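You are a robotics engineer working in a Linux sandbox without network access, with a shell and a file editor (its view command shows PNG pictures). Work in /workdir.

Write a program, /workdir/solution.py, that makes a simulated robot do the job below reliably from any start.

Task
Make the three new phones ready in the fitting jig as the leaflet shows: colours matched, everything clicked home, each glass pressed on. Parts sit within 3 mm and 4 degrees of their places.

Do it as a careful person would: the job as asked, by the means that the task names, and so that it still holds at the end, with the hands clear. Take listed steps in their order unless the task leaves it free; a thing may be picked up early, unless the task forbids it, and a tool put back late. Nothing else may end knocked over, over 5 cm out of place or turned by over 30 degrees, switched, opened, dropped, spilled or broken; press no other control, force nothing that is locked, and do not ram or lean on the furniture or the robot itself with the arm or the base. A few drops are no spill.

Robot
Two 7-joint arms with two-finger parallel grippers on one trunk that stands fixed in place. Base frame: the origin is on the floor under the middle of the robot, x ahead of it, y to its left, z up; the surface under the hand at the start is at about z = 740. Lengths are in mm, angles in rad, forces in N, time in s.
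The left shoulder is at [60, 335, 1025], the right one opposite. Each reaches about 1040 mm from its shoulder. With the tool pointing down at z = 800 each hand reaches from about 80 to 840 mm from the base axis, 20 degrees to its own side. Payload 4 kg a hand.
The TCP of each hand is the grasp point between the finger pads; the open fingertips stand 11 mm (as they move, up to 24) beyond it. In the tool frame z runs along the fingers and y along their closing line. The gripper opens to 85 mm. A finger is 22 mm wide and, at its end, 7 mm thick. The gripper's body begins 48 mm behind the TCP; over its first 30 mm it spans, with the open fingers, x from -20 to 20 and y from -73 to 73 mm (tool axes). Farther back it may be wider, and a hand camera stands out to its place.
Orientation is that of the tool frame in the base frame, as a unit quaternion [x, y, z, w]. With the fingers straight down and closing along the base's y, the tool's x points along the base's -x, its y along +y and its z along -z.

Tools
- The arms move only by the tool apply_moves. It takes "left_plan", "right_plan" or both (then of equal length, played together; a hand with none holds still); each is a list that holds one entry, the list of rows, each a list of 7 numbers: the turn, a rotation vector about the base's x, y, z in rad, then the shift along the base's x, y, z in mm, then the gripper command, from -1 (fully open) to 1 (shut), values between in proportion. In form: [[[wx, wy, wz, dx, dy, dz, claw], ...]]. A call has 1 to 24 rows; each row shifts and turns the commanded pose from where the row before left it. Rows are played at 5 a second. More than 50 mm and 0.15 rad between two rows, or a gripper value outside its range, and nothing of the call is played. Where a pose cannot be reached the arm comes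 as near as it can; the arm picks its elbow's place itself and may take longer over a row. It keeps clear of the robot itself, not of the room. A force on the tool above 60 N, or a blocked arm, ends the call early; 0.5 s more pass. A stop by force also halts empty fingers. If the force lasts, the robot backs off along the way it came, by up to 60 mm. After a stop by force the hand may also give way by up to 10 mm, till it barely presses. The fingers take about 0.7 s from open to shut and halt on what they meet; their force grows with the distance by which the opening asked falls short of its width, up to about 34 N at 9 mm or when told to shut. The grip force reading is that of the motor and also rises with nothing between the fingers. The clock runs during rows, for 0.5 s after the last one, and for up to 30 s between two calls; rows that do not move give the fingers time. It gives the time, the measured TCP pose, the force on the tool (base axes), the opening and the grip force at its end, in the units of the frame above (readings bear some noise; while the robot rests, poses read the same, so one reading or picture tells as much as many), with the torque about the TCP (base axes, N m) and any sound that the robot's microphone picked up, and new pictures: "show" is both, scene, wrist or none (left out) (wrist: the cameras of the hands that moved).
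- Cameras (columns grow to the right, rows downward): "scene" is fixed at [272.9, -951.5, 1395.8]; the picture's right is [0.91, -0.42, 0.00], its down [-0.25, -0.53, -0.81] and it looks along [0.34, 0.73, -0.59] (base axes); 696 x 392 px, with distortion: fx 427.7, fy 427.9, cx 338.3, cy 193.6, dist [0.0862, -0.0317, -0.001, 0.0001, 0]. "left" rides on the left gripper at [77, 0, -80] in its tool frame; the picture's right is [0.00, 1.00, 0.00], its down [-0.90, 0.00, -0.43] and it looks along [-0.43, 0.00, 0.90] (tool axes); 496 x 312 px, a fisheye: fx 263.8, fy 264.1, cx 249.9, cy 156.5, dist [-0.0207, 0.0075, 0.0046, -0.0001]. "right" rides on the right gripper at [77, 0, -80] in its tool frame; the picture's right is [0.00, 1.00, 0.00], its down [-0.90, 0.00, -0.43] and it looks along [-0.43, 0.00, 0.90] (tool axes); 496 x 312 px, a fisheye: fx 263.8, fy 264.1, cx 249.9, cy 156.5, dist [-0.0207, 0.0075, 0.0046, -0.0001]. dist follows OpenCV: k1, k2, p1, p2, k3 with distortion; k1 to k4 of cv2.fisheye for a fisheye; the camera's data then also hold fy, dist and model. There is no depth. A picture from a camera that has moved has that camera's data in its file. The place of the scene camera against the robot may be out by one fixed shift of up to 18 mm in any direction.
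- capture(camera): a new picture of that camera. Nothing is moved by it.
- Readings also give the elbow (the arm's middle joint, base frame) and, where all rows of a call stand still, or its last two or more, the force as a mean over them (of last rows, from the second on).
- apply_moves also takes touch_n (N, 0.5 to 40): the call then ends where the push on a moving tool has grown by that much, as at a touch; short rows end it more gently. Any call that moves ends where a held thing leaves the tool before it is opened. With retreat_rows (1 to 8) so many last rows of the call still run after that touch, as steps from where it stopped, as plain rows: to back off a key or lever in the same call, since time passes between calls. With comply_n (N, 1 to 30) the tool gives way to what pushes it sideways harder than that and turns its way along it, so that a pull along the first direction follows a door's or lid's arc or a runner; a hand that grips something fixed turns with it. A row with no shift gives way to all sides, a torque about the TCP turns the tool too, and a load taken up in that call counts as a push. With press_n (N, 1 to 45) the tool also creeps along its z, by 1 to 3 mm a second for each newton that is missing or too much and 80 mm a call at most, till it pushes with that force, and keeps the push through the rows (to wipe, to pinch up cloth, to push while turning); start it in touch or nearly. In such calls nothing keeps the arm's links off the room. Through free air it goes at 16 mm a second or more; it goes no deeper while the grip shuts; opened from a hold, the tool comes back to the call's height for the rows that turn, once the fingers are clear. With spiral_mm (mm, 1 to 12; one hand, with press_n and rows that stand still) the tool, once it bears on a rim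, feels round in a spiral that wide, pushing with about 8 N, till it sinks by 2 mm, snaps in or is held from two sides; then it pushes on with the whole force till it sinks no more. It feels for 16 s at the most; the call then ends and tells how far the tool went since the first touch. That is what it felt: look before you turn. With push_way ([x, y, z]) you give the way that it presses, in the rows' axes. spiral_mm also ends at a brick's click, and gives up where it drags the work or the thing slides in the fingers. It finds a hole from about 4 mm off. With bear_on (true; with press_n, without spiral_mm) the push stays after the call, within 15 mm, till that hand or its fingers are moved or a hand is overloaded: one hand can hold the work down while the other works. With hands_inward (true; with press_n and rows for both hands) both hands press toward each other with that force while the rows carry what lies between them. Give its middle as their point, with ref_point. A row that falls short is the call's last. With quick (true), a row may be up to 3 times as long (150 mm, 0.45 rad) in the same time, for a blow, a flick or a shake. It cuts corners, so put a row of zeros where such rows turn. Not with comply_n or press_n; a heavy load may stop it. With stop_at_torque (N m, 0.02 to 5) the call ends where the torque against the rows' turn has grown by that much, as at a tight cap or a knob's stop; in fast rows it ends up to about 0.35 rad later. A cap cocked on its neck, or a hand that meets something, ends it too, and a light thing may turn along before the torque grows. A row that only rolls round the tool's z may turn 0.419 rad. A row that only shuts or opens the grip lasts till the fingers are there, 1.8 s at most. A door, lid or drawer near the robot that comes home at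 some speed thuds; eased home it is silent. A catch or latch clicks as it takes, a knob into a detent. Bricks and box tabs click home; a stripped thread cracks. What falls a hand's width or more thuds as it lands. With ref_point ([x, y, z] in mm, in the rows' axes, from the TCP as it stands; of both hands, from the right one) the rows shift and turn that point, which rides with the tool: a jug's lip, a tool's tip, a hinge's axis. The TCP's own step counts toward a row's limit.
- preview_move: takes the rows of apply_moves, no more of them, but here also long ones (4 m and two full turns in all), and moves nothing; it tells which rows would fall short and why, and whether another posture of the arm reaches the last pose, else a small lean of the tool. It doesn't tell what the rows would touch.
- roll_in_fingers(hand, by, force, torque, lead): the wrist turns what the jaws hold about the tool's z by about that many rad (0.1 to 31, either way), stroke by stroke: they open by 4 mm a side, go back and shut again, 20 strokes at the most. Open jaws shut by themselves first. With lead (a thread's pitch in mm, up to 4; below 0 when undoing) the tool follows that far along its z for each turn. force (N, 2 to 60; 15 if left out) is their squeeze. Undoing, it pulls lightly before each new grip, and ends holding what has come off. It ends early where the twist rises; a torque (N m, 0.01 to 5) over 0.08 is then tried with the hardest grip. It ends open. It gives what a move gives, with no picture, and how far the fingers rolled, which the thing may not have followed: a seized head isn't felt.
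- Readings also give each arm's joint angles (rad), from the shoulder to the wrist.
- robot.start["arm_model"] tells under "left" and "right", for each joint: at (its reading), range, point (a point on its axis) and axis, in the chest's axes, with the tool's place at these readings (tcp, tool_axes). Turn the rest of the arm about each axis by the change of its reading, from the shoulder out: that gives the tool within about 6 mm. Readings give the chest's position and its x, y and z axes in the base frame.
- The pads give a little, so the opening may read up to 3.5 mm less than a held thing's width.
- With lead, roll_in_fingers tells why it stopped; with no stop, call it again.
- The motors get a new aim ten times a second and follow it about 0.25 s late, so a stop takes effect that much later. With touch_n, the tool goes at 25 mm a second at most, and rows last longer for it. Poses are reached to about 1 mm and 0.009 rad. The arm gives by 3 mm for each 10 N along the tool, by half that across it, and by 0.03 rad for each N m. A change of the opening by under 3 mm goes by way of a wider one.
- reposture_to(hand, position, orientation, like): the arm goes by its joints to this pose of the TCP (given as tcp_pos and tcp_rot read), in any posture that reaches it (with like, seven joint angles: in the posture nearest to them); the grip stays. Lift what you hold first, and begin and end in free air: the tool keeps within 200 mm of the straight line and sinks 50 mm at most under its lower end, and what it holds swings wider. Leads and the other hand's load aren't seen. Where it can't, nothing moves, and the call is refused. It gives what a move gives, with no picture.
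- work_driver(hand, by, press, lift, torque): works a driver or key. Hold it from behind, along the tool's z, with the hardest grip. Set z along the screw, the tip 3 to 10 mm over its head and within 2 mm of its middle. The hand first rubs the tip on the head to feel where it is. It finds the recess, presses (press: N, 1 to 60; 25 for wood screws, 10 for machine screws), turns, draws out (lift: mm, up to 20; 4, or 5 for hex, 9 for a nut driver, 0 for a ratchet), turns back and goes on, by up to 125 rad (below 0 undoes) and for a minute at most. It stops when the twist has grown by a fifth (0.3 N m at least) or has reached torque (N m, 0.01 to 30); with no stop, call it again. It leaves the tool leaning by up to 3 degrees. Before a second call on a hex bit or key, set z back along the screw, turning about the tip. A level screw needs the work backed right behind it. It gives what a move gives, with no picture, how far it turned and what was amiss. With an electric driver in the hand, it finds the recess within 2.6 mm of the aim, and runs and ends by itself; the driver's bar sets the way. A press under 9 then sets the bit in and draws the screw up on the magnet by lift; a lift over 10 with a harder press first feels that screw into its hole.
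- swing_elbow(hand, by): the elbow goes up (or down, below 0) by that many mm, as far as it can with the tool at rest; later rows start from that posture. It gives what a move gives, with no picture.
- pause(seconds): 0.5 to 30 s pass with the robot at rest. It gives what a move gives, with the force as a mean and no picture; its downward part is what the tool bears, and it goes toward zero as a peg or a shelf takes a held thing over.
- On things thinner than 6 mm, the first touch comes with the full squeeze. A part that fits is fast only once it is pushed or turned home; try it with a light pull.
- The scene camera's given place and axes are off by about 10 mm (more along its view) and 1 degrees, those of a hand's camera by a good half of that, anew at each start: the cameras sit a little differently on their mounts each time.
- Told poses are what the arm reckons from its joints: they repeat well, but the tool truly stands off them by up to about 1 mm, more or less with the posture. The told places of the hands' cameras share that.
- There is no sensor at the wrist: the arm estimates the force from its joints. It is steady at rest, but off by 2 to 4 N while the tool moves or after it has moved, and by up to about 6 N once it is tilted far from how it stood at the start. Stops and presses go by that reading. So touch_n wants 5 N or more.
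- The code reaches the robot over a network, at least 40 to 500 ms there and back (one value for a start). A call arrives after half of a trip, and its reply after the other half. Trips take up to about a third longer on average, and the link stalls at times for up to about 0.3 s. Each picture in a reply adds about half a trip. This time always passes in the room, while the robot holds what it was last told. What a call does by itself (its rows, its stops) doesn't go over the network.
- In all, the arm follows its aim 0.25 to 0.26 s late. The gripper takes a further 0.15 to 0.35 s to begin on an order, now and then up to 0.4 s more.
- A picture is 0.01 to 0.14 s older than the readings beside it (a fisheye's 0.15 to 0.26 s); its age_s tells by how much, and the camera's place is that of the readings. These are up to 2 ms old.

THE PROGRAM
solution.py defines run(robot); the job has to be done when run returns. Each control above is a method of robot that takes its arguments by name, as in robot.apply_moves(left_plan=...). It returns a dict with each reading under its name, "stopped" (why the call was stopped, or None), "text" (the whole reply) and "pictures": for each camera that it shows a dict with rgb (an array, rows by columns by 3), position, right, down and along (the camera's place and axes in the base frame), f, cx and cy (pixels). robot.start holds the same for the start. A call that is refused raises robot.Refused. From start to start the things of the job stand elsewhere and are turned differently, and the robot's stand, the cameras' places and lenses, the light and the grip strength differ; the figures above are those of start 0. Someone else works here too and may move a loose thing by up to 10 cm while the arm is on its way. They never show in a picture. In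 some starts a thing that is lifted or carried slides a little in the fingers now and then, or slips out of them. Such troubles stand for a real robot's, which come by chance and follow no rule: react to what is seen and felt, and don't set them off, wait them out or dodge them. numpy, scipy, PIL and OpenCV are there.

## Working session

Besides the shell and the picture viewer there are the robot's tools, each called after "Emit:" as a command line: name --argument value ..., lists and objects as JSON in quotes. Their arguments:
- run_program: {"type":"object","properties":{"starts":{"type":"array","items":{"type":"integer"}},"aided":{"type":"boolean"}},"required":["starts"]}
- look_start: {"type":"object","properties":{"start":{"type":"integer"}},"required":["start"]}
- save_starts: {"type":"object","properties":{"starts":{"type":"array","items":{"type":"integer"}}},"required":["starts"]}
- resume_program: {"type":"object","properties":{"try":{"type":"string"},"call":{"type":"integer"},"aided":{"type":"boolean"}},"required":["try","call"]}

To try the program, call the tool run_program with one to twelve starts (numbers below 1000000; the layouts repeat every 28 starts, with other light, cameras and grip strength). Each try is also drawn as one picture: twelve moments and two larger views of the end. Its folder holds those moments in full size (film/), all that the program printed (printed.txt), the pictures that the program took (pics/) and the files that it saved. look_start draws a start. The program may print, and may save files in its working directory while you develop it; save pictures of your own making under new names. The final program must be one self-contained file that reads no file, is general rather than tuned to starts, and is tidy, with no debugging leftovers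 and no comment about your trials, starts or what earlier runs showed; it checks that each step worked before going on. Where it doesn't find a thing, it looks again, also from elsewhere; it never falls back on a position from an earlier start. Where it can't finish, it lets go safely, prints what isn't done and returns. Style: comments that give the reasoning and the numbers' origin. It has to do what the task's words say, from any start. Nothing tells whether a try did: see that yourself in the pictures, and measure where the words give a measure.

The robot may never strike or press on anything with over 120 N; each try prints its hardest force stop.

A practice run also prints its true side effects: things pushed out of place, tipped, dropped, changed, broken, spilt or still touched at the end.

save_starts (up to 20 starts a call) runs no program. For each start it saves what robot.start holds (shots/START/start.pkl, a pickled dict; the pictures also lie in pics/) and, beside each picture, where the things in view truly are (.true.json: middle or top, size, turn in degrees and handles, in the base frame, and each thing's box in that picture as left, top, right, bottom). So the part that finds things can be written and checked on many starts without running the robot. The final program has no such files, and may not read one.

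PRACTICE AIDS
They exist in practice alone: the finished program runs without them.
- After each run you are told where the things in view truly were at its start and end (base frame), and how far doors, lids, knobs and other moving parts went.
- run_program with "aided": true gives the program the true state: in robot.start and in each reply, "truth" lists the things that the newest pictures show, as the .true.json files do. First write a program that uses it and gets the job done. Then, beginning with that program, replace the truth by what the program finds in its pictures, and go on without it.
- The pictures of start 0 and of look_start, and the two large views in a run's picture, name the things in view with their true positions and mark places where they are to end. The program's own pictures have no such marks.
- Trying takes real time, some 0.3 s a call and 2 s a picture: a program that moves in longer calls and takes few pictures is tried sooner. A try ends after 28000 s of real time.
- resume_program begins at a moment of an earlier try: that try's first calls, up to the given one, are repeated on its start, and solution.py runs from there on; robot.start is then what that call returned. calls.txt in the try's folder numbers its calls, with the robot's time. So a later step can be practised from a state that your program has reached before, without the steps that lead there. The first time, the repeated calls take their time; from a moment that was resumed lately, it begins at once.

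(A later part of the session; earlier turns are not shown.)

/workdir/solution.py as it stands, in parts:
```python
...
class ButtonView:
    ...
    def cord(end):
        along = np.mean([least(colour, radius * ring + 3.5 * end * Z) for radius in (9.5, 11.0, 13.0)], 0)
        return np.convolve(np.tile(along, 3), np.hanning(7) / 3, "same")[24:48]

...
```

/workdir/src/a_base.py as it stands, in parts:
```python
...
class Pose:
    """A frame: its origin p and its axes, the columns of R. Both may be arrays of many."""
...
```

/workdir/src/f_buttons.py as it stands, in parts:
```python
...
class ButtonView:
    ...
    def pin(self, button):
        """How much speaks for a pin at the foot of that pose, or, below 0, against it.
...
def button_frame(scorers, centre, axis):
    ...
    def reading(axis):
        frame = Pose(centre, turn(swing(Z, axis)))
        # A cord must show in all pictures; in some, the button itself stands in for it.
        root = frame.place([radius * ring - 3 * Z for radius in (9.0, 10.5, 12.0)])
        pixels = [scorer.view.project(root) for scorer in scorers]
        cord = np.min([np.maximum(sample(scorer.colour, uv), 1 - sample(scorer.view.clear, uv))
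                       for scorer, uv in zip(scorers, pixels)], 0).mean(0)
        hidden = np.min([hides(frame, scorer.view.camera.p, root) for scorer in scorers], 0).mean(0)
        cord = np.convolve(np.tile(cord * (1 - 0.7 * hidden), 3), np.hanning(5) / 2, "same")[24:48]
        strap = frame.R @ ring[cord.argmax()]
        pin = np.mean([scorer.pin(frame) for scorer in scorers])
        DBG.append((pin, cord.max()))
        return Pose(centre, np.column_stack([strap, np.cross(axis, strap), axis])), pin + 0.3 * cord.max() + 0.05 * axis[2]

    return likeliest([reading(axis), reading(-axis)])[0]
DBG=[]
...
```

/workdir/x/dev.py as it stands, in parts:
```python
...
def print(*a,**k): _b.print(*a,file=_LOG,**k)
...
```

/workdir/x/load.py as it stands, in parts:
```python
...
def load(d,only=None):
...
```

```bash
cd /workdir; python3 - <<'EOF'
s=open('src/f_buttons.py').read()
s=s.replace("        DBG.append((pin, cord.max()))\n","").replace("\n\nDBG=[]\n","\n\n")
s=s.replace("""        return Pose(centre, np.column_stack([strap, np.cross(axis, strap), axis])), pin + 0.3 * cord.max() + 0.05 * axis[2]
""","""        return Pose(centre, np.column_stack([strap, np.cross(axis, strap), axis])), pin + 0.15 * cord.max()
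""").replace("""        pin = np.mean([scorer.pin(frame) for scorer in scorers])
""","""        pin = np.mean([scorer.pin(frame) for scorer in scorers]) + 0.05 * axis[2]
""")
open('src/f_buttons.py','w').write(s)
EOF
sed -n '/^def button_frame/,/^def find_button/p' src/f_buttons.py; cat > t8.py <<'EOF'
exec(open('x/load.py').read())
B=pickle.load(open('x/btn.pkl','rb')); np.set_printoptions(precision=2)
for lo,hi in((0,3),(3,20),(40,60),(60,120)):
    E=[]
    for b in B:
        t=b['t']
        if lo<=t['tilt']<hi:
            a=b['R'][:,2]
            if lo==60: a=a*(-1 if (np.array(t['centre'])-b['p'])@a>0 else 1)
            else: a=a*np.sign(a[2])
            E.append([*(b['p']-3*a-t['centre']),*(np.degrees(a[:2])),np.degrees(np.arccos(a[2]))-t['tilt'],b['s']])
    E=np.array(E); print(lo,hi,len(E),np.median(E,0),E.std(0))
print(sorted(round(b['s'],2) for b in B)[:12])
EOF
python3 t8.py
```

```text
def button_frame(scorers, centre, axis):
    """Tell the top from the pin's end, and find the side on which the strap leaves."""
    ring = np.array([heading(a) for a in np.arange(24) * np.pi / 12])

    def reading(axis):
        frame = Pose(centre, turn(swing(Z, axis)))
        # A cord must show in all pictures; in some, the button itself stands in for it.
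        root = frame.place([radius * ring - 3 * Z for radius in (9.0, 10.5, 12.0)])
        pixels = [scorer.view.project(root) for scorer in scorers]
        cord = np.min([np.maximum(sample(scorer.colour, uv), 1 - sample(scorer.view.clear, uv))
                       for scorer, uv in zip(scorers, pixels)], 0).mean(0)
        hidden = np.min([hides(frame, scorer.view.camera.p, root) for scorer in scorers], 0).mean(0)
        cord = np.convolve(np.tile(cord * (1 - 0.7 * hidden), 3), np.hanning(5) / 2, "same")[24:48]
        strap = frame.R @ ring[cord.argmax()]
        pin = np.mean([scorer.pin(frame) for scorer in scorers]) + 0.05 * axis[2]
        return Pose(centre, np.column_stack([strap, np.cross(axis, strap), axis])), pin + 0.15 * cord.max()

    return likeliest([reading(axis), reading(-axis)])[0]


def find_button(views, colour, near, reach, avoid=()):
0 3 64 [ 0.14 -0.42  0.76 -3.89 -0.18  4.02  0.62] [0.72 0.63 0.71 1.54 1.58 1.75 0.04]
3 20 21 [-0.03  0.02  0.35 -6.18  1.64 -1.48  0.6 ] [0.94 0.66 0.68 7.13 6.94 3.08 0.05]
40 60 16 [  0.    -0.35   0.41 -40.13  -3.36  -2.78   0.56] [ 0.68  0.68  0.59 36.33 20.5   3.38  0.05]
60 120 8 [ 0.41 -0.13  0.03 42.76 -4.26 -0.9   0.5 ] [ 0.48  0.51  0.69 48.49 26.74  3.69  0.06]
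[np.float64(0.43), np.float64(0.43), np.float64(0.47), np.float64(0.48), np.float64(0.49), np.float64(0.5), np.float64(0.5), np.float64(0.51), np.float64(0.52), np.float64(0.52), np.float64(0.52), np.float64(0.52)]
```

```bash
cd /workdir; ls; wc -l src/*.py x/*.py
```

```text
build.py
calib0.py
geo.py
lib0.py
lib1.py
mont.py
pics
pr.sh
rot.py
runs
shots
solution.py
src
start0
t1.py
t10.py
t11.py
t12.py
t13.py
t14.py
t2.py
t3.py
t4.py
t5.py
t6.py
t7.py
t8.py
t9.py
t_col.py
t_mask.py
tt.py
v
x
   130 src/a_base.py
   277 src/b_hand.py
   253 src/c_view.py
   126 src/d_jig.py
   245 src/e_parts.py
   181 src/f_buttons.py
   213 src/g_room.py
   212 src/h_flat.py
   269 src/i_straps.py
    80 src/j_job.py
    42 x/collect.py
    31 x/dev.py
    54 x/exp_glass.py
    25 x/exp_holder.py
    41 x/exp_tug.py
    47 x/load.py
    20 x/mkbtn.py
     1 x/st.py
     7 x/state.py
     5 x/tr.py
    62 x/trace.py
  2321 total
```

```bash
cd /workdir; cat src/a_base.py src/b_hand.py
```

```text
"""Make three phones ready in the fitting jig, in the order of the leaflet.

The leaflet's steps: cases into the bays of their colour (eyelet away from the
robot), phones into the cases, bumpers onto the phones, glasses into the bumpers,
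and each strap's button into the eyelet of the case of its colour.

Everything is found with the hand cameras, whose mounts are first calibrated on
the jig. Each part is looked at right before it is gripped, again in the fingers
before it is set down, and once more after it has been let go.

Lengths are in mm, angles in rad, forces in N. Sizes of things were measured in
close pictures and by touch; those of the robot come from its description.
"""
from dataclasses import dataclass, replace
from functools import cache, cached_property
from itertools import permutations, product

import cv2
import numpy as np
from scipy.spatial.transform import Rotation

TABLE = 740.0
X, Y, Z = np.eye(3)


class Setback(Exception):
    """A step did not work out; the caller looks again and tries anew."""


# ---------------------------------------------------------------- geometry

def unit(v):
    return v / np.maximum(np.linalg.norm(v, axis=-1, keepdims=True), 1e-9)


def turn(vector):
    return Rotation.from_rotvec(vector).as_matrix()


def wrap(angle):
    return (angle + np.pi) % (2 * np.pi) - np.pi


def ramp(value, zero, one):
    return np.clip((value - zero) / (one - zero), 0, 1).astype(np.float32)


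def heading(angle):
    return np.array([np.cos(angle), np.sin(angle), 0.0])


def swing(a, b):
    """The shortest rotation vector that takes direction a to direction b."""
    axis = np.cross(a, b)
    return unit(axis) * np.arctan2(np.linalg.norm(axis), a @ b)


def angle_between(a, b):
    return float(np.linalg.norm(swing(a, b)))


def flat_distance(a, b):
    return np.linalg.norm((np.asarray(a) - b)[..., :2], axis=-1)


@dataclass
class Pose:
    """A frame: its origin p and its axes, the columns of R. Both may be arrays of many."""
    p: np.ndarray
    R: np.ndarray

    @staticmethod
    def level(x, y, z, yaw=0.0):
        return Pose(np.array([x, y, z], float), turn(Z * yaw))

    def __matmul__(self, other):
        return Pose((self.R @ other.p[..., None])[..., 0] + self.p, self.R @ other.R)

    def __getitem__(self, index):
        return Pose(self.p[index], self.R[index])

    def place(self, points):
        return np.asarray(points, float) @ self.R.T + self.p

    def local(self, points):
        return (np.asarray(points, float) - self.p) @ self.R

    def inverse(self):
        return Pose(-self.p @ self.R, self.R.T)

    def shifted(self, by):
        return Pose(self.p + by, self.R)

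    def raised(self, by):
        return self.shifted(Z * by)

    def varied(self, six):
        """Shifted (mm) and turned (mrad) along its own axes."""
        return self @ Pose(np.asarray(six[:3], float), turn(np.asarray(six[3:6]) / 1000))

    def reversed(self):
        return Pose(self.p, self.R @ turn(Z * np.pi))

    @property
    def yaw(self):
        return float(np.arctan2(self.R[1, 0], self.R[0, 0]))

    @property
    def tilt(self):
        return angle_between(Z, self.R[:, 2])


def rounded_outline(length, width, radius, step):
    """Points about `step` apart round a rounded rectangle, and their outward normals."""
    a, b = length / 2 - radius, width / 2 - radius
    points, normals = [], []
    for k, corner in enumerate([(a, b), (-a, b), (-a, -b), (a, -b)]):
        corner = np.array([*corner, 0.0])
        count = max(1, round(radius * np.pi / 2 / step))
        for t in (np.arange(count) + 0.5) / count:
            normals.append(heading((k + t) * np.pi / 2))
            points.append(corner + radius * normals[-1])
        side = 2 * (b if k % 2 else a)
        count = round(side / step)
        for t in (np.arange(count) + 0.5) / max(count, 1):
            normals.append(heading((k + 1) * np.pi / 2))
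            points.append(corner + radius * normals[-1] + t * side * heading((k + 2) * np.pi / 2))
    return np.array(points), np.array(normals)


# ---------------------------------------------------------------- the hands

DOWN = np.diag([-1.0, 1.0, -1.0])      # fingers down, closing along y, camera toward the robot
CAMERA_IN_TOOL = np.array([77.0, 0.0, -80.0])
OPEN = 85.0
REST = np.zeros(6)                     # a row that stands still
FINGER_HALF = 11.0
# Link lengths, from the joint axes in the arm's model. Stretched, the first two make 735;
# the arm stops a little before that, and its force estimate needs a bent elbow.
UPPER_ARM, FOREARM, WRIST_TO_TCP = 421.0, 314.5, 309.5
WRIST_SPAN = (300.0, 712.0)
WRIST_BEND = 1.95                      # the sixth joint ends at 2.04
LEAFLET_HALF, LEAFLET_LEAN = 210.0, 0.54    # half its width; how far it leans back per mm up
WRIST_ROLL = 3.35                      # the last joint ends at 3.05; the elbow's swing adds to it


def tip_reach(opening):
    """How far the fingertips stand beyond the TCP; they swing out as they shut."""
    return float(np.interp(opening, [0, 14, 28, 40, 50, 62, 75, 85],
                           [23.9, 24.2, 23.6, 22.4, 20.8, 18.2, 14.6, 11.0]))


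@cache
def hand_hull(opening):
    """Points round the fingers, the gripper's body, the wrist and the camera, in the tool frame."""
    inner, tip = opening / 2, tip_reach(opening)
    corners = [(x, y, z) for x in np.linspace(-FINGER_HALF, FINGER_HALF, 7)
               for y, z in ((inner, tip), (inner + 3.5, tip), (inner + 7, tip), (inner + 14, tip - 12))]
    corners += [(x * end, y, z) for end in (1, -1)
                for x, y, z in ((18, inner + 32, tip - 45), (20, 73, -48), (40, 73, -80), (48, 48, -130), (50, 50, -220))]
    corners += [(98, 25, -65), (65, 25, -60)]
    return np.array([(x, y * side, z) for x, y, z in corners for side in (1, -1)], float)


def hand_sweep(opening, width):
    """The same for all the room that the fingers take up as they shut."""
    return np.concatenate([hand_hull(opening), hand_hull(width)])


def tool_axes(yaw, lean=(0.0, 0.0, 0.0)):
    return turn(lean) @ turn(Z * yaw) @ DOWN


def yaw_and_lean(axes):
    """The inverse of tool_axes."""
    lean = swing(-Z, axes[:, 2])
    upright = turn(-lean) @ axes @ DOWN
    return float(np.arctan2(upright[1, 0], upright[0, 0])), lean


class Hand:
    """One arm. It keeps the commanded pose, since every row counts on from that."""

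    def __init__(self, robot, side):
        self.robot, self.side = robot, side
        self.sign = 1 if side == "left" else -1
        self.shoulder = np.array([60.0, 335.0 * self.sign, 1025.0])
        self.reading = robot.start
        self.mount = np.zeros(6)       # the camera's offset from its told place, mm and mrad
        self.white = None              # the table's colour as this camera shows it
        self.leaflet = None            # the middle of the leaflet's foot, once that is known
        self.jig = None                # the jig as this arm reckons it; its own errors cancel
        self.opening = OPEN
        self.heard = ""
        self.load = None               # what the fingers hold
        self.resync()

    # -- readings

    @property
    def pose(self):
        return Pose(np.array(self.reading[f"{self.side}_tcp_pos"], float),
                    Rotation.from_quat(self.reading[f"{self.side}_tcp_rot"]).as_matrix())

    @property
    def width(self):
        return float(self.reading[f"{self.side}_gripper_width"])

    def resync(self):
        """Take the measured pose for the commanded one; true in free air only."""
        self.aim = self.pose
        last_joint = self.reading[f"{self.side}_joint angles"][6]
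        rough = self.bearing(self.aim.p) + self.sign * (np.pi - last_joint)
        self.yaw = rough + wrap(yaw_and_lean(self.aim.R)[0] - rough)    # whole turns included

    def listen(self):
        """Forget the sounds so far."""
        self.heard = ""

    def has_heard(self, sound):
        return sound is not None and sound in self.heard

    def look(self):
        return View(self.robot.capture(camera=self.side)["pictures"][self.side], self)

    # -- what the arm can reach

    def bearing(self, point):
        return float(np.arctan2(*(point - self.shoulder)[1::-1]))

    def wrist(self, pose):
        """Shoulder-to-wrist distance, wrist bend and wrist roll with the elbow up."""
        axis = pose.R[..., 2]
        span = pose.p - WRIST_TO_TCP * axis - self.shoulder
        length = np.linalg.norm(span, axis=-1, keepdims=True)
        along = (UPPER_ARM ** 2 - FOREARM ** 2 + length ** 2) / (2 * length)
        up = unit(Z - span * span[..., 2:] / length ** 2)
        forearm = unit(span - span / length * along - up * np.sqrt(np.maximum(UPPER_ARM ** 2 - along ** 2, 0)))
        hinge = (np.cross(forearm, axis)[..., None, :] @ pose.R)[..., 0, :]
        bend = np.arccos(np.clip((forearm * axis).sum(-1), -1, 1))
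        return length[..., 0], bend, np.arctan2(-self.sign * hinge[..., 0], -hinge[..., 1])

    def strain(self, pose):
        """A cost that grows toward the arm's limits, and is endless out of its reach."""
        length, bend, roll = self.wrist(pose)
        # Near zero bend the wrist's joints line up and would have to spin round.
        fine = (WRIST_SPAN[0] < length) & (length < WRIST_SPAN[1]) & (0.3 < bend) & (bend < WRIST_BEND)
        cost = ramp(length, 690, 712) ** 2 + ramp(bend, 0.55, 0.3) ** 2 + 0.7 * ramp(abs(roll), 2.9, np.pi)
        return np.where(fine, 0.7 * cost, np.inf)

    def leaflet_gap(self, pose, opening):
        """The room left between the hand and the leaflet."""
        if self.leaflet is None:
            return np.inf
        x, y, z = self.leaflet.local(pose.place(hand_hull(opening))).T
        return np.maximum((LEAFLET_LEAN * z - x) / np.hypot(1, LEAFLET_LEAN), abs(y) - LEAFLET_HALF).min()

    def drawn_in(self, pose):
        """The pose, moved toward the shoulder till it is in reach and off the leaflet."""
        inward = -heading(self.bearing(pose.p))
        while ((self.wrist(pose)[0] > WRIST_SPAN[1] - 1 or self.leaflet_gap(pose, self.opening) < 10)
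               and flat_distance(pose.p, self.shoulder) > 300):
            pose = pose.shifted(3 * inward)
        return pose

    def leaning_out(self, pose):
        """The pose, leaning about the TCP as far as it takes to reach it."""
        about = np.cross(heading(self.bearing(pose.p)), Z)
        for _ in range(10):
            if self.wrist(pose)[0] > WRIST_SPAN[1] - 1:
                pose = Pose(pose.p, turn(0.03 * about) @ pose.R)
        return self.drawn_in(pose)

    def wound_yaw(self, pose):
        """The pose's yaw, with as many whole turns as keep the last joint in its range."""
        yaw = yaw_and_lean(pose.R)[0]
        middle = self.bearing(pose.p) + self.sign * np.pi
        middle += wrap(yaw + self.sign * self.wrist(pose)[2] - middle)
        return yaw if abs(yaw - middle) < WRIST_ROLL else middle + wrap(yaw - middle)

    def easy_yaw(self, point):
        """The yaw nearest to zero that leaves the last joint short of its end."""
        return self.sign * max(0.0, self.sign * self.bearing(point) + 0.15)

    # -- moves

    def play(self, rows, **options):
        """Play rows of (turn, shift) with the present opening, 24 to a call."""
        claw = 1 - 2 * self.opening / OPEN
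        for first in range(0, len(rows), 24):
            plan = [[*map(float, row), claw] for row in rows[first:first + 24]]
            self.reading = self.robot.apply_moves(**{f"{self.side}_plan": [plan]}, **options)
            self.heard += "".join(line for line in self.reading["text"].splitlines()
                                  if line.startswith("heard"))
            if self.reading["stopped"]:
                break
        return self.reading["stopped"]

    def way_to(self, goal, step, yaw=None):
        """Poses from the commanded one to goal, and the last one's yaw; yaw and lean change evenly."""
        near = self.yaw if yaw is None else yaw
        yaw = near + wrap(yaw_and_lean(goal.R)[0] - near)
        lean_from, lean_to = yaw_and_lean(self.aim.R)[1], yaw_and_lean(goal.R)[1]
        turning = np.hypot(yaw - self.yaw, np.linalg.norm(lean_to - lean_from))
        count = int(np.ceil(max(np.linalg.norm(goal.p - self.aim.p) / step, turning / 0.125, 1)))
        return [Pose(self.aim.p + t * (goal.p - self.aim.p),
                     tool_axes(self.yaw + t * (yaw - self.yaw), lean_from + t * (lean_to - lean_from)))
                for t in np.arange(1, count + 1) / count], yaw

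    def rows_to(self, goal, step, yaw=None):
        poses, self.yaw = self.way_to(goal, step, yaw)
        rows = [[*Rotation.from_matrix(after.R @ before.R.T).as_rotvec(), *(after.p - before.p)]
                for before, after in zip([self.aim] + poses, poses)]
        self.aim = goal
        return rows

    def glide(self, rows):
        """Play rows through free air, and check that the hand got there."""
        stopped = self.play(rows)
        miss = self.aim.inverse() @ self.pose
        self.resync()
        if stopped or np.linalg.norm(miss.p) > 5 or Rotation.from_matrix(miss.R).magnitude() > 0.04:
            raise Setback(f"the {self.side} hand fell short of its goal ({stopped})")

    def move(self, goal, step=45.0):
        """A short straight move."""
        self.glide(self.rows_to(goal, step) + [REST])

    def home_in(self, goal):
        """The same, and then once more to take up the 1 mm or so that the arm lags by."""
        self.move(goal, 20.0)
        self.move(goal)

    def travel(self, goal, height):
        """Up to `height` if the hand is lower, across while it turns, and down to the goal.

        The arm follows 0.25 s late, so it rests for a row at each corner.
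        """
        rows, yaw = [], self.wound_yaw(goal)
        if self.aim.p[2] < height - 5:
            rows += self.rows_to(self.drawn_in(self.aim.raised(height - self.aim.p[2])), 30) + [REST]
        above = self.drawn_in(goal.raised(height - goal.p[2])) if goal.p[2] < height - 5 else goal
        if min(self.leaflet_gap(pose, self.opening) for pose in self.way_to(above, 20, yaw)[0]) < 5:
            # Turning, the camera sweeps a circle of 100 mm; that is done well before the leaflet.
            for pose, its_yaw in ((self.aim, None), (above, yaw)):
                rows += self.rows_to(pose.shifted(X * min(self.leaflet.p[0] - 120 - pose.p[0], 0)), 45, its_yaw) + [REST]
        rows += self.rows_to(above, 45, yaw) + [REST]
        if above is not goal:
            rows += self.rows_to(goal, 30) + [REST]
        self.glide(rows)

    def set_opening(self, opening):
        self.opening = opening
        self.play([REST])
        return self.width

    def descend(self, goal, touch=6.0, step=1.5):
        """Creep to goal till something is touched. Gives how much of the way was left."""
        way = unit(goal.p - self.aim.p)
        if self.play(self.rows_to(goal, step), touch_n=touch):
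            self.aim = goal.shifted(way * ((self.pose.p - goal.p) @ way))
        return float((goal.p - self.pose.p) @ way)

    def press(self, force, rows=5, **options):
        """Push straight down. The command ends deep in the work: lift, then resync."""
        self.play([REST] * rows, press_n=force, push_way=[0, 0, -1], **options)

    def ease_off(self):
        """Take the push off the work, lest the fingers jump down as they open; the arm gives 0.3 mm a newton."""
        push = self.reading[f"{self.side}_wrist_force"][2]
        if push > 6:
            self.play([[0, 0, 0, 0, 0, 0.3 * (push - 3)], REST])

    def lift(self, by):
        """Straight up from wherever a press or a stop has left the hand."""
        count = int(np.ceil(by / 15))
        rows = [[0, 0, 0, 0, 0, by / count]] * count + [REST]
        stopped = self.play(rows)
        if stopped and self.load is None:      # what both fingertips have pushed on counts as held
            stopped = self.play(rows)
        self.resync()
        if stopped:
            raise Setback(f"the {self.side} hand was stopped as it rose ({stopped})")

    def park(self):
        """Out to its own side, clear of the other arm's work."""
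        spot = np.array([360.0, 520.0 * self.sign, 1000.0])
        if np.linalg.norm(self.aim.p - spot) > 10:
            self.travel(Pose(spot, tool_axes(self.easy_yaw(spot))), 900.0)

    def view_pose(self, target, height, back=0.3, aside=0.0, yaw=None):
        """A pose with the camera `height` over target, and back * height short of it.

        With the fingers straight down the camera looks 0.44 rad ahead, and what lies
        between -0.15 and 0.6 rad is clear of the fingers. For far things the tool leans.
        """
        yaw = self.easy_yaw(target) if yaw is None else yaw
        outward = heading(self.bearing(target))
        for lean in (0.0, 0.08, 0.16, 0.24):
            camera = target + height * (Z - back * heading(yaw) + aside * heading(yaw + np.pi / 2) - lean * outward)
            axes = tool_axes(yaw, lean * np.cross(outward, Z))
            pose = Pose(camera - axes @ CAMERA_IN_TOOL, axes)
            if self.strain(pose) < np.inf:
                break
        return self.drawn_in(pose)
```

```bash
cd /workdir; cat src/c_view.py src/d_jig.py
```

```text
# ---------------------------------------------------------------- pictures

# Hue as a direction in the plane of log(red/green) and log(blue/green), with the table's
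# colour at the origin: (middle, half the range), read off histograms of the pictures.
HUES = {"pink": (0.55, 0.45), "blue": (2.35, 0.40), "teal": (3.22, 0.26),
        "green": (3.85, 0.36), "orange": (5.7, 0.62)}
COLOURS = ("pink", "blue", "green")


def sample(image, uv):
    """Bilinear values of an image at pixel positions of any shape."""
    flat = uv.reshape(-1, 2).astype(np.float32)
    padded = np.concatenate([flat, np.zeros((-len(flat) % 512, 2), np.float32)]).reshape(-1, 512, 2)
    values = cv2.remap(image, padded, None, cv2.INTER_LINEAR, borderMode=cv2.BORDER_CONSTANT)
    return values.reshape(-1, *image.shape[2:])[:len(flat)].reshape(uv.shape[:-1] + image.shape[2:])


class View:
    """A hand camera's picture, with the pose and the opening of the hand that took it."""

    def __init__(self, picture, hand):
        self.picture, self.hand = picture, hand
        self.tool, self.opening = hand.pose, hand.width
        u, _, v = np.linalg.svd(np.array([picture[k] for k in ("right", "down", "along")], float).T)
        self.told = Pose(np.array(picture["position"], float), u @ v)
        self.features, self.cameras = {}, {}

    @property
    def camera(self):
        key = self.hand.mount.tobytes()
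        if key not in self.cameras:
            self.cameras = {key: self.told.varied(self.hand.mount)}
        return self.cameras[key]

    def project(self, points, camera=None):
        """Pixels of points, by the fisheye model of OpenCV."""
        q = (camera or self.camera).local(points)
        off_axis = np.hypot(q[..., 0], q[..., 1]) + 1e-9
        theta = np.minimum(np.arctan2(off_axis, q[..., 2]), 1.5)
        lens = self.picture
        scale = theta * np.polyval([*lens["dist"][3::-1], 1.0], theta ** 2) / off_axis
        return q[..., :2] * scale[..., None] * [lens["f"], lens["fy"]] + [lens["cx"], lens["cy"]]

    @cached_property
    def clear(self):
        """1 where the picture shows the room, 0 on its border and on the hand's own fingers."""
        mask = np.zeros(self.picture["rgb"].shape[:2], np.float32)
        mask[3:-3, 3:-3] = 1
        inner, tip = self.opening / 2, tip_reach(self.opening)
        finger = [(12, inner - 1, tip + 1), (12, inner + 9, tip + 1), (12, inner + 17, tip - 10),
                  (14, inner + 20, tip - 40), (12, inner - 1, tip - 40)]
        links = [(18, max(inner - 6, 0), tip - 40), (18, inner + 28, tip - 39), (18, inner + 40, tip - 60),
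                 (18, 66, -70), (18, max(inner - 30, 0), -70)]
        for solid, side in product((finger, links), (1, -1)):
            corners = [(x * end, y * side, z) for x, y, z in solid for end in (1, -1)]
            hull = cv2.convexHull(self.project(self.tool.place(corners)).round().astype(np.int32))
            cv2.fillConvexPoly(mask, hull, 0.0)
        return mask

    @cached_property
    def rgb(self):
        """The picture with the table's colour as (1, 1, 1); the 4 tames the grain in the dark."""
        smooth = cv2.GaussianBlur(self.picture["rgb"].astype(np.float32), (0, 0), 0.6)
        return ((smooth + 4) / (self.hand.white + 4)).astype(np.float32)

    @cached_property
    def chroma(self):
        """Saturation and hue. Shade scales all three channels alike and so changes neither."""
        log = np.log(self.rgb)
        red, blue = log[..., 0] - log[..., 1], log[..., 2] - log[..., 1]
        return np.hypot(red, blue), np.arctan2(blue, red)

    def feature(self, name):
        """An image that is high on things of that colour, on the jig's grey pads, or on edges;
        "light" and "dark" are log brightness."""
        if name not in self.features:
            saturation, hue = self.chroma
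            if name in HUES:
                middle, half = HUES[name]
                image = (ramp(saturation, 0.14, 0.34) * ramp(abs(wrap(hue - middle)), half + 0.1, half - 0.1)
                         * ramp(self.rgb.max(2), 0.15, 0.25))
            elif name == "pad":
                image = 1 - ramp(saturation, 0.2, 0.8)
            elif name == "edges":
                log = cv2.GaussianBlur(np.log(self.rgb), (0, 0), 0.8)
                slope = np.linalg.norm(np.dstack([cv2.Sobel(log, -1, *order) / 8 for order in ((1, 0), (0, 1))]), axis=2)
                image = np.tanh(slope / (4 * np.median(slope[self.clear > 0]) + 0.01))
            else:
                image = np.log(self.rgb.mean(2)) * {"light": 1, "dark": -1}[name]
            self.features[name] = image
        return self.features[name]

    def chart(self, name, points):
        """A feature at points in the room, and whether the camera has a fair view of them."""
        uv, eye = self.project(points), self.camera.p
        steep = flat_distance(points, eye) < 1.6 * (eye[2] - points[..., 2])
        return sample(self.feature(name), uv), steep & (sample(self.clear, uv) > 0.99)

    def table_colour(self):
        """The commonest colour of the picture: a median, drawn to the pixels of like hue."""
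        pixels = self.picture["rgb"][self.clear > 0] + 4.0
        white = np.median(pixels, axis=0)
        for limit in (0.3, 0.15, 0.08):
            white = np.median(pixels[np.ptp(np.log(pixels / white), axis=1) < limit], axis=0)
        return white - 4


class Survey:
    """Several pictures as one: each point is taken from the nearest camera that sees it."""

    def __init__(self, views):
        self.views = views

    def chart(self, name, points):
        values, seen = map(np.array, zip(*(view.chart(name, points) for view in self.views)))
        distances = np.array([np.linalg.norm(points - view.camera.p, axis=-1) for view in self.views])
        nearest = np.where(seen, distances, np.inf).argmin(0)
        return np.take_along_axis(values, nearest[None], 0)[0], seen.any(0)

    def view_of(self, point):
        """The picture that shows most of what lies round a point, and the nearest of those."""
        area = level_grid(point, 70, 70, 14.0)
        return max(self.views, key=lambda view: view.chart("light", area)[1].mean()
                   - np.linalg.norm(view.camera.p - point) / 500)


def level_grid(centre, half_x, half_y, step):
    """Points of a level plane through centre, rows along x and columns along y."""
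    xs, ys = np.arange(-half_x, half_x + 1e-6, step), np.arange(-half_y, half_y + 1e-6, step)
    return np.stack(np.broadcast_arrays(xs[:, None], ys[None, :], 0.0), axis=-1) + centre


# ---------------------------------------------------------------- fitting edges

@dataclass
class Edge:
    """Points along an edge of a thing, in its own frame; the normals point outward.

    The feature is high on the inner side, or, with `line`, only on the edge itself.
    """
    feature: str
    points: np.ndarray
    normals: np.ndarray
    tangents: np.ndarray = None        # level edges need none
    line: bool = False
    least: float = 0.25                # the smallest step of the feature that counts

    def __post_init__(self):
        if self.tangents is None:
            self.tangents = np.cross(Z, self.normals)

    def only(self, keep):
        return replace(self, points=self.points[keep], normals=self.normals[keep], tangents=self.tangents[keep])


def wall_edge(feature, points, normals, height, eye, **more):
    """An upright wall's silhouette: its foot where the eye sees the wall, else its rim."""
    hidden = ((eye - points) * normals).sum(1) < 0
    return Edge(feature, points + height * hidden[:, None] * Z, normals, **more)


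def box_edge(feature, low, high, eye, step):
    """A box's silhouette: the edges between a face that the eye sees and one that it doesn't."""
    ends, axes, found = np.array([low, high], float), np.eye(3), []
    for k, p, q in product(range(3), (0, 1), (0, 1)):
        i, j = (k + 1) % 3, (k + 2) % 3
        faces = (2 * p - 1) * axes[i], (2 * q - 1) * axes[j]
        corner = ends[p, i] * axes[i] + ends[q, j] * axes[j]
        if ((eye - corner) @ faces[0] > 0) != ((eye - corner) @ faces[1] > 0):
            found += [(corner + t * axes[k], unit(faces[0] + faces[1]), axes[k])
                      for t in np.arange(ends[0, k] + step, ends[1, k] - step / 2, step)]
    return Edge(feature, *np.array(found).transpose(1, 0, 2))


@dataclass
class Matches:
    """Points of an edge, and where a picture shows it across each of them."""
    view: View
    points: np.ndarray
    target: np.ndarray
    across: np.ndarray
    found: np.ndarray
    visible: np.ndarray

    def misses(self, pose, camera=None):
        return ((self.view.project(pose.place(self.points), camera) - self.target) * self.across).sum(1)


def match_edge(view, edge, pose, radius):
    """Search the picture across an edge, `radius` pixels each way from where it is expected."""
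    uv, ahead, outside = view.project(pose.place([edge.points, edge.points + 0.5 * edge.tangents,
                                                  edge.points + 0.5 * edge.normals]))
    along = unit(ahead - uv)
    across = along[:, ::-1] * [-1, 1]
    across *= np.sign(((outside - uv) * across).sum(1))[:, None]
    steps = np.arange(-radius - 3, radius + 3.1, 0.5)
    spots = (uv[:, None, None] + steps[:, None, None] * across[:, None, None]
             + np.array([-1.0, 0.0, 1.0])[:, None] * along[:, None, None])
    profile = sample(view.feature(edge.feature), spots).mean(2)
    clear = cv2.erode(sample(view.clear, spots[:, :, 1]), np.ones((1, 9))) > 0.99
    if edge.line:
        # Of two clear lines the nearer one wins, not the brighter one.
        rise = profile - np.maximum(np.roll(profile, 4, 1), np.roll(profile, -4, 1))
        strength = np.minimum(rise, 2.5 * edge.least) + 0.2 * edge.least * np.tanh(5 * rise)
    else:
        rise = np.roll(profile, 3, 1) - np.roll(profile, -3, 1)
        strength = np.minimum(rise, 4 * edge.least) + 0.1 * rise
    score = strength * clear * (abs(steps) <= radius) * (1 - 0.4 * (steps / radius) ** 2)
    rows, best = np.arange(len(uv)), score.argmax(1).clip(6, len(steps) - 7)
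    # The features are not linear in the light, so the edge's exact place is taken from the
    # colours themselves: the middle of their change from the inner side to the outer one.
    colours = sample(view.rgb, spots).mean(2)[rows[:, None], best[:, None] + np.arange(-5, 6)]
    if edge.line:
        grey = colours.mean(2)[:, 1:-1]
        weight = np.maximum(grey - np.maximum(grey[:, :1], grey[:, -1:]), 0)
    else:
        change = (colours[:, 2:] - colours[:, :-2]) * unit(colours[:, 8] - colours[:, 2])[:, None]
        weight = np.maximum(change.sum(2), 0) ** 2
    offset = steps[best] + (weight @ np.arange(-2, 2.1, 0.5)) / (weight.sum(1) + 1e-9)
    return Matches(view, edge.points, uv + offset[:, None] * across, across,
                   score[rows, best] > edge.least, clear[:, len(steps) // 2])


def robust_step(misses, spread, start, tolerance):
    """Parameters that make misses(parameters) small, drawn toward zero by their spread."""
    value, spread = np.array(start, float), np.asarray(spread, float)
    for _ in range(4):
        now = misses(value)
        slopes = np.stack([(misses(value + 0.1 * axis) - now) / 0.1 for axis in np.eye(len(value))], 1)
        weights = 1 / (1 + (now / tolerance) ** 2) ** 2
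        normal = slopes.T @ (slopes * weights[:, None]) + np.diag(spread ** -2)
        value -= np.linalg.solve(normal, slopes.T @ (weights * now) + value * spread ** -2)
    return value


def fit_edges(thing, guess, view, spread, radii=(10, 6, 3, 2)):
    """The pose near guess at which a thing's edges lie on those in the picture, and the share
    of their visible points that do. `spread` tells how far it may be off on each of its axes."""
    change = np.zeros(6)
    for radius in radii:
        now = guess.varied(change)
        matches = [match_edge(view, edge, now, radius) for edge in thing.edges(now.local(view.camera.p)) if len(edge.points)]

        def misses(six):
            pose = guess.varied(six)
            return np.concatenate([m.misses(pose)[m.found] for m in matches])

        change = robust_step(misses, spread, change, 0.5 * radius)
    visible = sum(m.visible.sum() for m in matches)
    total = sum(len(m.points) for m in matches)
    return guess.varied(change), (abs(misses(change)) < 1.0).sum() / max(visible, 0.5 * total)


# ---------------------------------------------------------------- the jig

JIG_TOP = TABLE + 12
JIG_SIZE = (173.0, 305.0)
BAYS = (100.0, 0.0, -100.0)            # their middles along the jig's y
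HOLDER_TOP, HOLE_PITCH = TABLE + 10, 85.0


def pad_edge():
    """The straight parts of the three dark pads' edges, clear of the corner brackets."""
    points, normals = rounded_outline(124, 60, 0.1, 3.5)
    free = (abs(points[:, 0]) < 39) | (abs(points[:, 1]) < 15)
    return Edge("pad", np.concatenate([points[free] + y * Y for y in BAYS]),
                np.tile(normals[free], (3, 1)))


def find_jig(view):
    """The jig's rough pose from its teal plate, if the picture shows all of it."""
    step = 2.0
    grid = level_grid([600, 0, JIG_TOP], 300, 450, step)
    teal, seen = view.chart("teal", grid)
    plate = cv2.morphologyEx(((teal > 0.5) & seen).astype(np.uint8), cv2.MORPH_CLOSE, np.ones((5, 5)))
    plate = cv2.morphologyEx(plate, cv2.MORPH_OPEN, np.ones((4, 4)))
    for contour in cv2.findContours(plate, cv2.RETR_EXTERNAL, cv2.CHAIN_APPROX_SIMPLE)[0]:
        (x, y), sides, degrees = cv2.minAreaRect(contour[..., ::-1].copy())
        if np.allclose(np.sort(sides) * step, JIG_SIZE, rtol=0.12):
            yaw = np.radians(degrees + 90 * (sides[0] > sides[1]))
            return Pose.level(*(grid[0, 0] + step * np.array([x, y, 0])), wrap(2 * yaw) / 2)
    return None


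def fit_mount(hand, jig, views):
    """Solve for the camera's mount and the jig's place together.

    Shifted views fix the mount's turn, turned views its shift; the jig's known height
    fixes the rest. Gives the share of the pads' edges that the result explains.
    """
    pads, value = pad_edge(), np.zeros(9)

    def posed(value):
        return jig.varied([*value[6:8], 0, 0, 0, value[8]])

    # The first picture, from high up, gave the jig; it settles before the others join.
    for count, radius in [(1, 8), (1, 4), (99, 16), (99, 12), (99, 8), (99, 5), (99, 3), (99, 2), (99, 2)]:
        matches = [match_edge(view, pads, posed(value), radius) for view in views[:count]]

        def misses(value):
            return np.concatenate([m.misses(posed(value), m.view.told.varied(value[:6]))[m.found]
                                   for m in matches])

        value = robust_step(misses, [4, 4, 8, 8, 8, 8, 10, 10, 30], value, 0.5 * radius)
        hand.mount = value[:6]
    hand.jig = posed(value)
    return (abs(misses(value)) < 1.0).sum() / max(sum(m.visible.sum() for m in matches), 1)


def calibrate(hand):
    """Find the jig and how the camera sits on this hand. Gives the pictures that it took."""
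    for x, y in ((590, -30), (590, 150), (590, -200), (470, 0), (700, 0)):
        hand.travel(hand.view_pose(np.array([x, y, JIG_TOP]), 330), 920)
        views = [hand.look()]
        hand.white = views[0].table_colour()
        jig = find_jig(views[0])
        if jig is None:
            continue
        target = jig.place([0, 30 * hand.sign, 0])
        for yaw, height, aside in ((0, 170, 0.35), (0, 140, -0.2), (1.0, 190, 0), (2.1, 190, 0),
                                   (np.pi, 150, 0.3), (np.pi, 180, -0.3)):
            hand.travel(hand.view_pose(target, height, 0.3, aside, hand.sign * yaw), 800)
            views.append(hand.look())
        if fit_mount(hand, jig, views) > 0.6:
            return views
    raise Setback("the jig was not found")




def mean_chart(views, feature, points):
    """A feature at points of the jig's frame, averaged over the pictures that show them."""
    values, seen = map(np.array, zip(*(view.chart(feature, view.hand.jig.place(points)) for view in views)))
    return (values * seen).sum(0) / np.maximum(seen.sum(0), 1)


def read_labels(views):
    """Which bay is for which colour, from the coloured labels along the jig's near edge."""
    label = level_grid([-77, 0, 0], 4, 24, 2.0)
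    shown = {(colour, y): mean_chart(views, colour, label + y * Y).mean() for colour in COLOURS for y in BAYS}
    order = max(permutations(BAYS), key=lambda ys: sum(shown[pair] for pair in zip(COLOURS, ys)))
    return dict(zip(COLOURS, order))


def find_holder(views):
    """The strap holder's top in the jig's frame: a bar behind it with three dark holes."""
    step = 0.5
    grid = level_grid([150, 0, HOLDER_TOP - JIG_TOP], 55, 180, step)
    dark = mean_chart(views, "dark", grid).astype(np.float32)
    # The holes are 6 across. A cord may hide one, so no single hole counts for too much.
    dots = np.tanh(2 * (cv2.GaussianBlur(dark, (0, 0), 1.5 / step) - cv2.GaussianBlur(dark, (0, 0), 4 / step)))
    best = (0.0, None)
    for yaw in np.arange(-0.15, 0.151, 0.005):
        rows, columns = np.round(HOLE_PITCH / step * heading(yaw + np.pi / 2)[:2]).astype(int)
        score = sum(np.roll(dots, (k * rows, k * columns), (0, 1)) for k in (-1, 0, 1))
        score[:, :columns] = score[:, -columns:] = 0
        at = np.unravel_index(score.argmax(), score.shape)
        if score[at] > best[0]:
            best = (score[at], Pose.level(*grid[at], yaw))
    if best[0] < 0.9:
        raise Setback("the strap holder was not found")
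    return best[1]


def find_leaflet(views, holder):
    """The middle of the leaflet's foot in the jig's frame: the clearest line of its length."""
    step = 2.0
    grid = level_grid([holder.p[0] + 140, 0, TABLE + 4 - JIG_TOP], 120, 400, step)
    edges = mean_chart(views, "edges", grid).astype(np.float32)
    lines = edges - (np.roll(edges, 5, 0) + np.roll(edges, -5, 0)) / 4 - 0.25
    best = (-np.inf, None)
    for yaw in np.arange(-0.2, 0.201, 0.01):
        along = np.arange(-LEAFLET_HALF, LEAFLET_HALF + 1, step)[:, None] / step * heading(yaw + np.pi / 2)[:2]
        kernel = np.zeros((61, len(along) + 10), np.float32)
        kernel[tuple(np.round(along + np.array(kernel.shape) // 2).astype(int).T)] = 1
        score = cv2.filter2D(lines, -1, kernel, borderType=cv2.BORDER_CONSTANT)
        if score.max() > best[0]:
            best = (score.max(), Pose.level(*grid[np.unravel_index(score.argmax(), score.shape)] - [2, 0, 4], yaw))
    return best[1]
```

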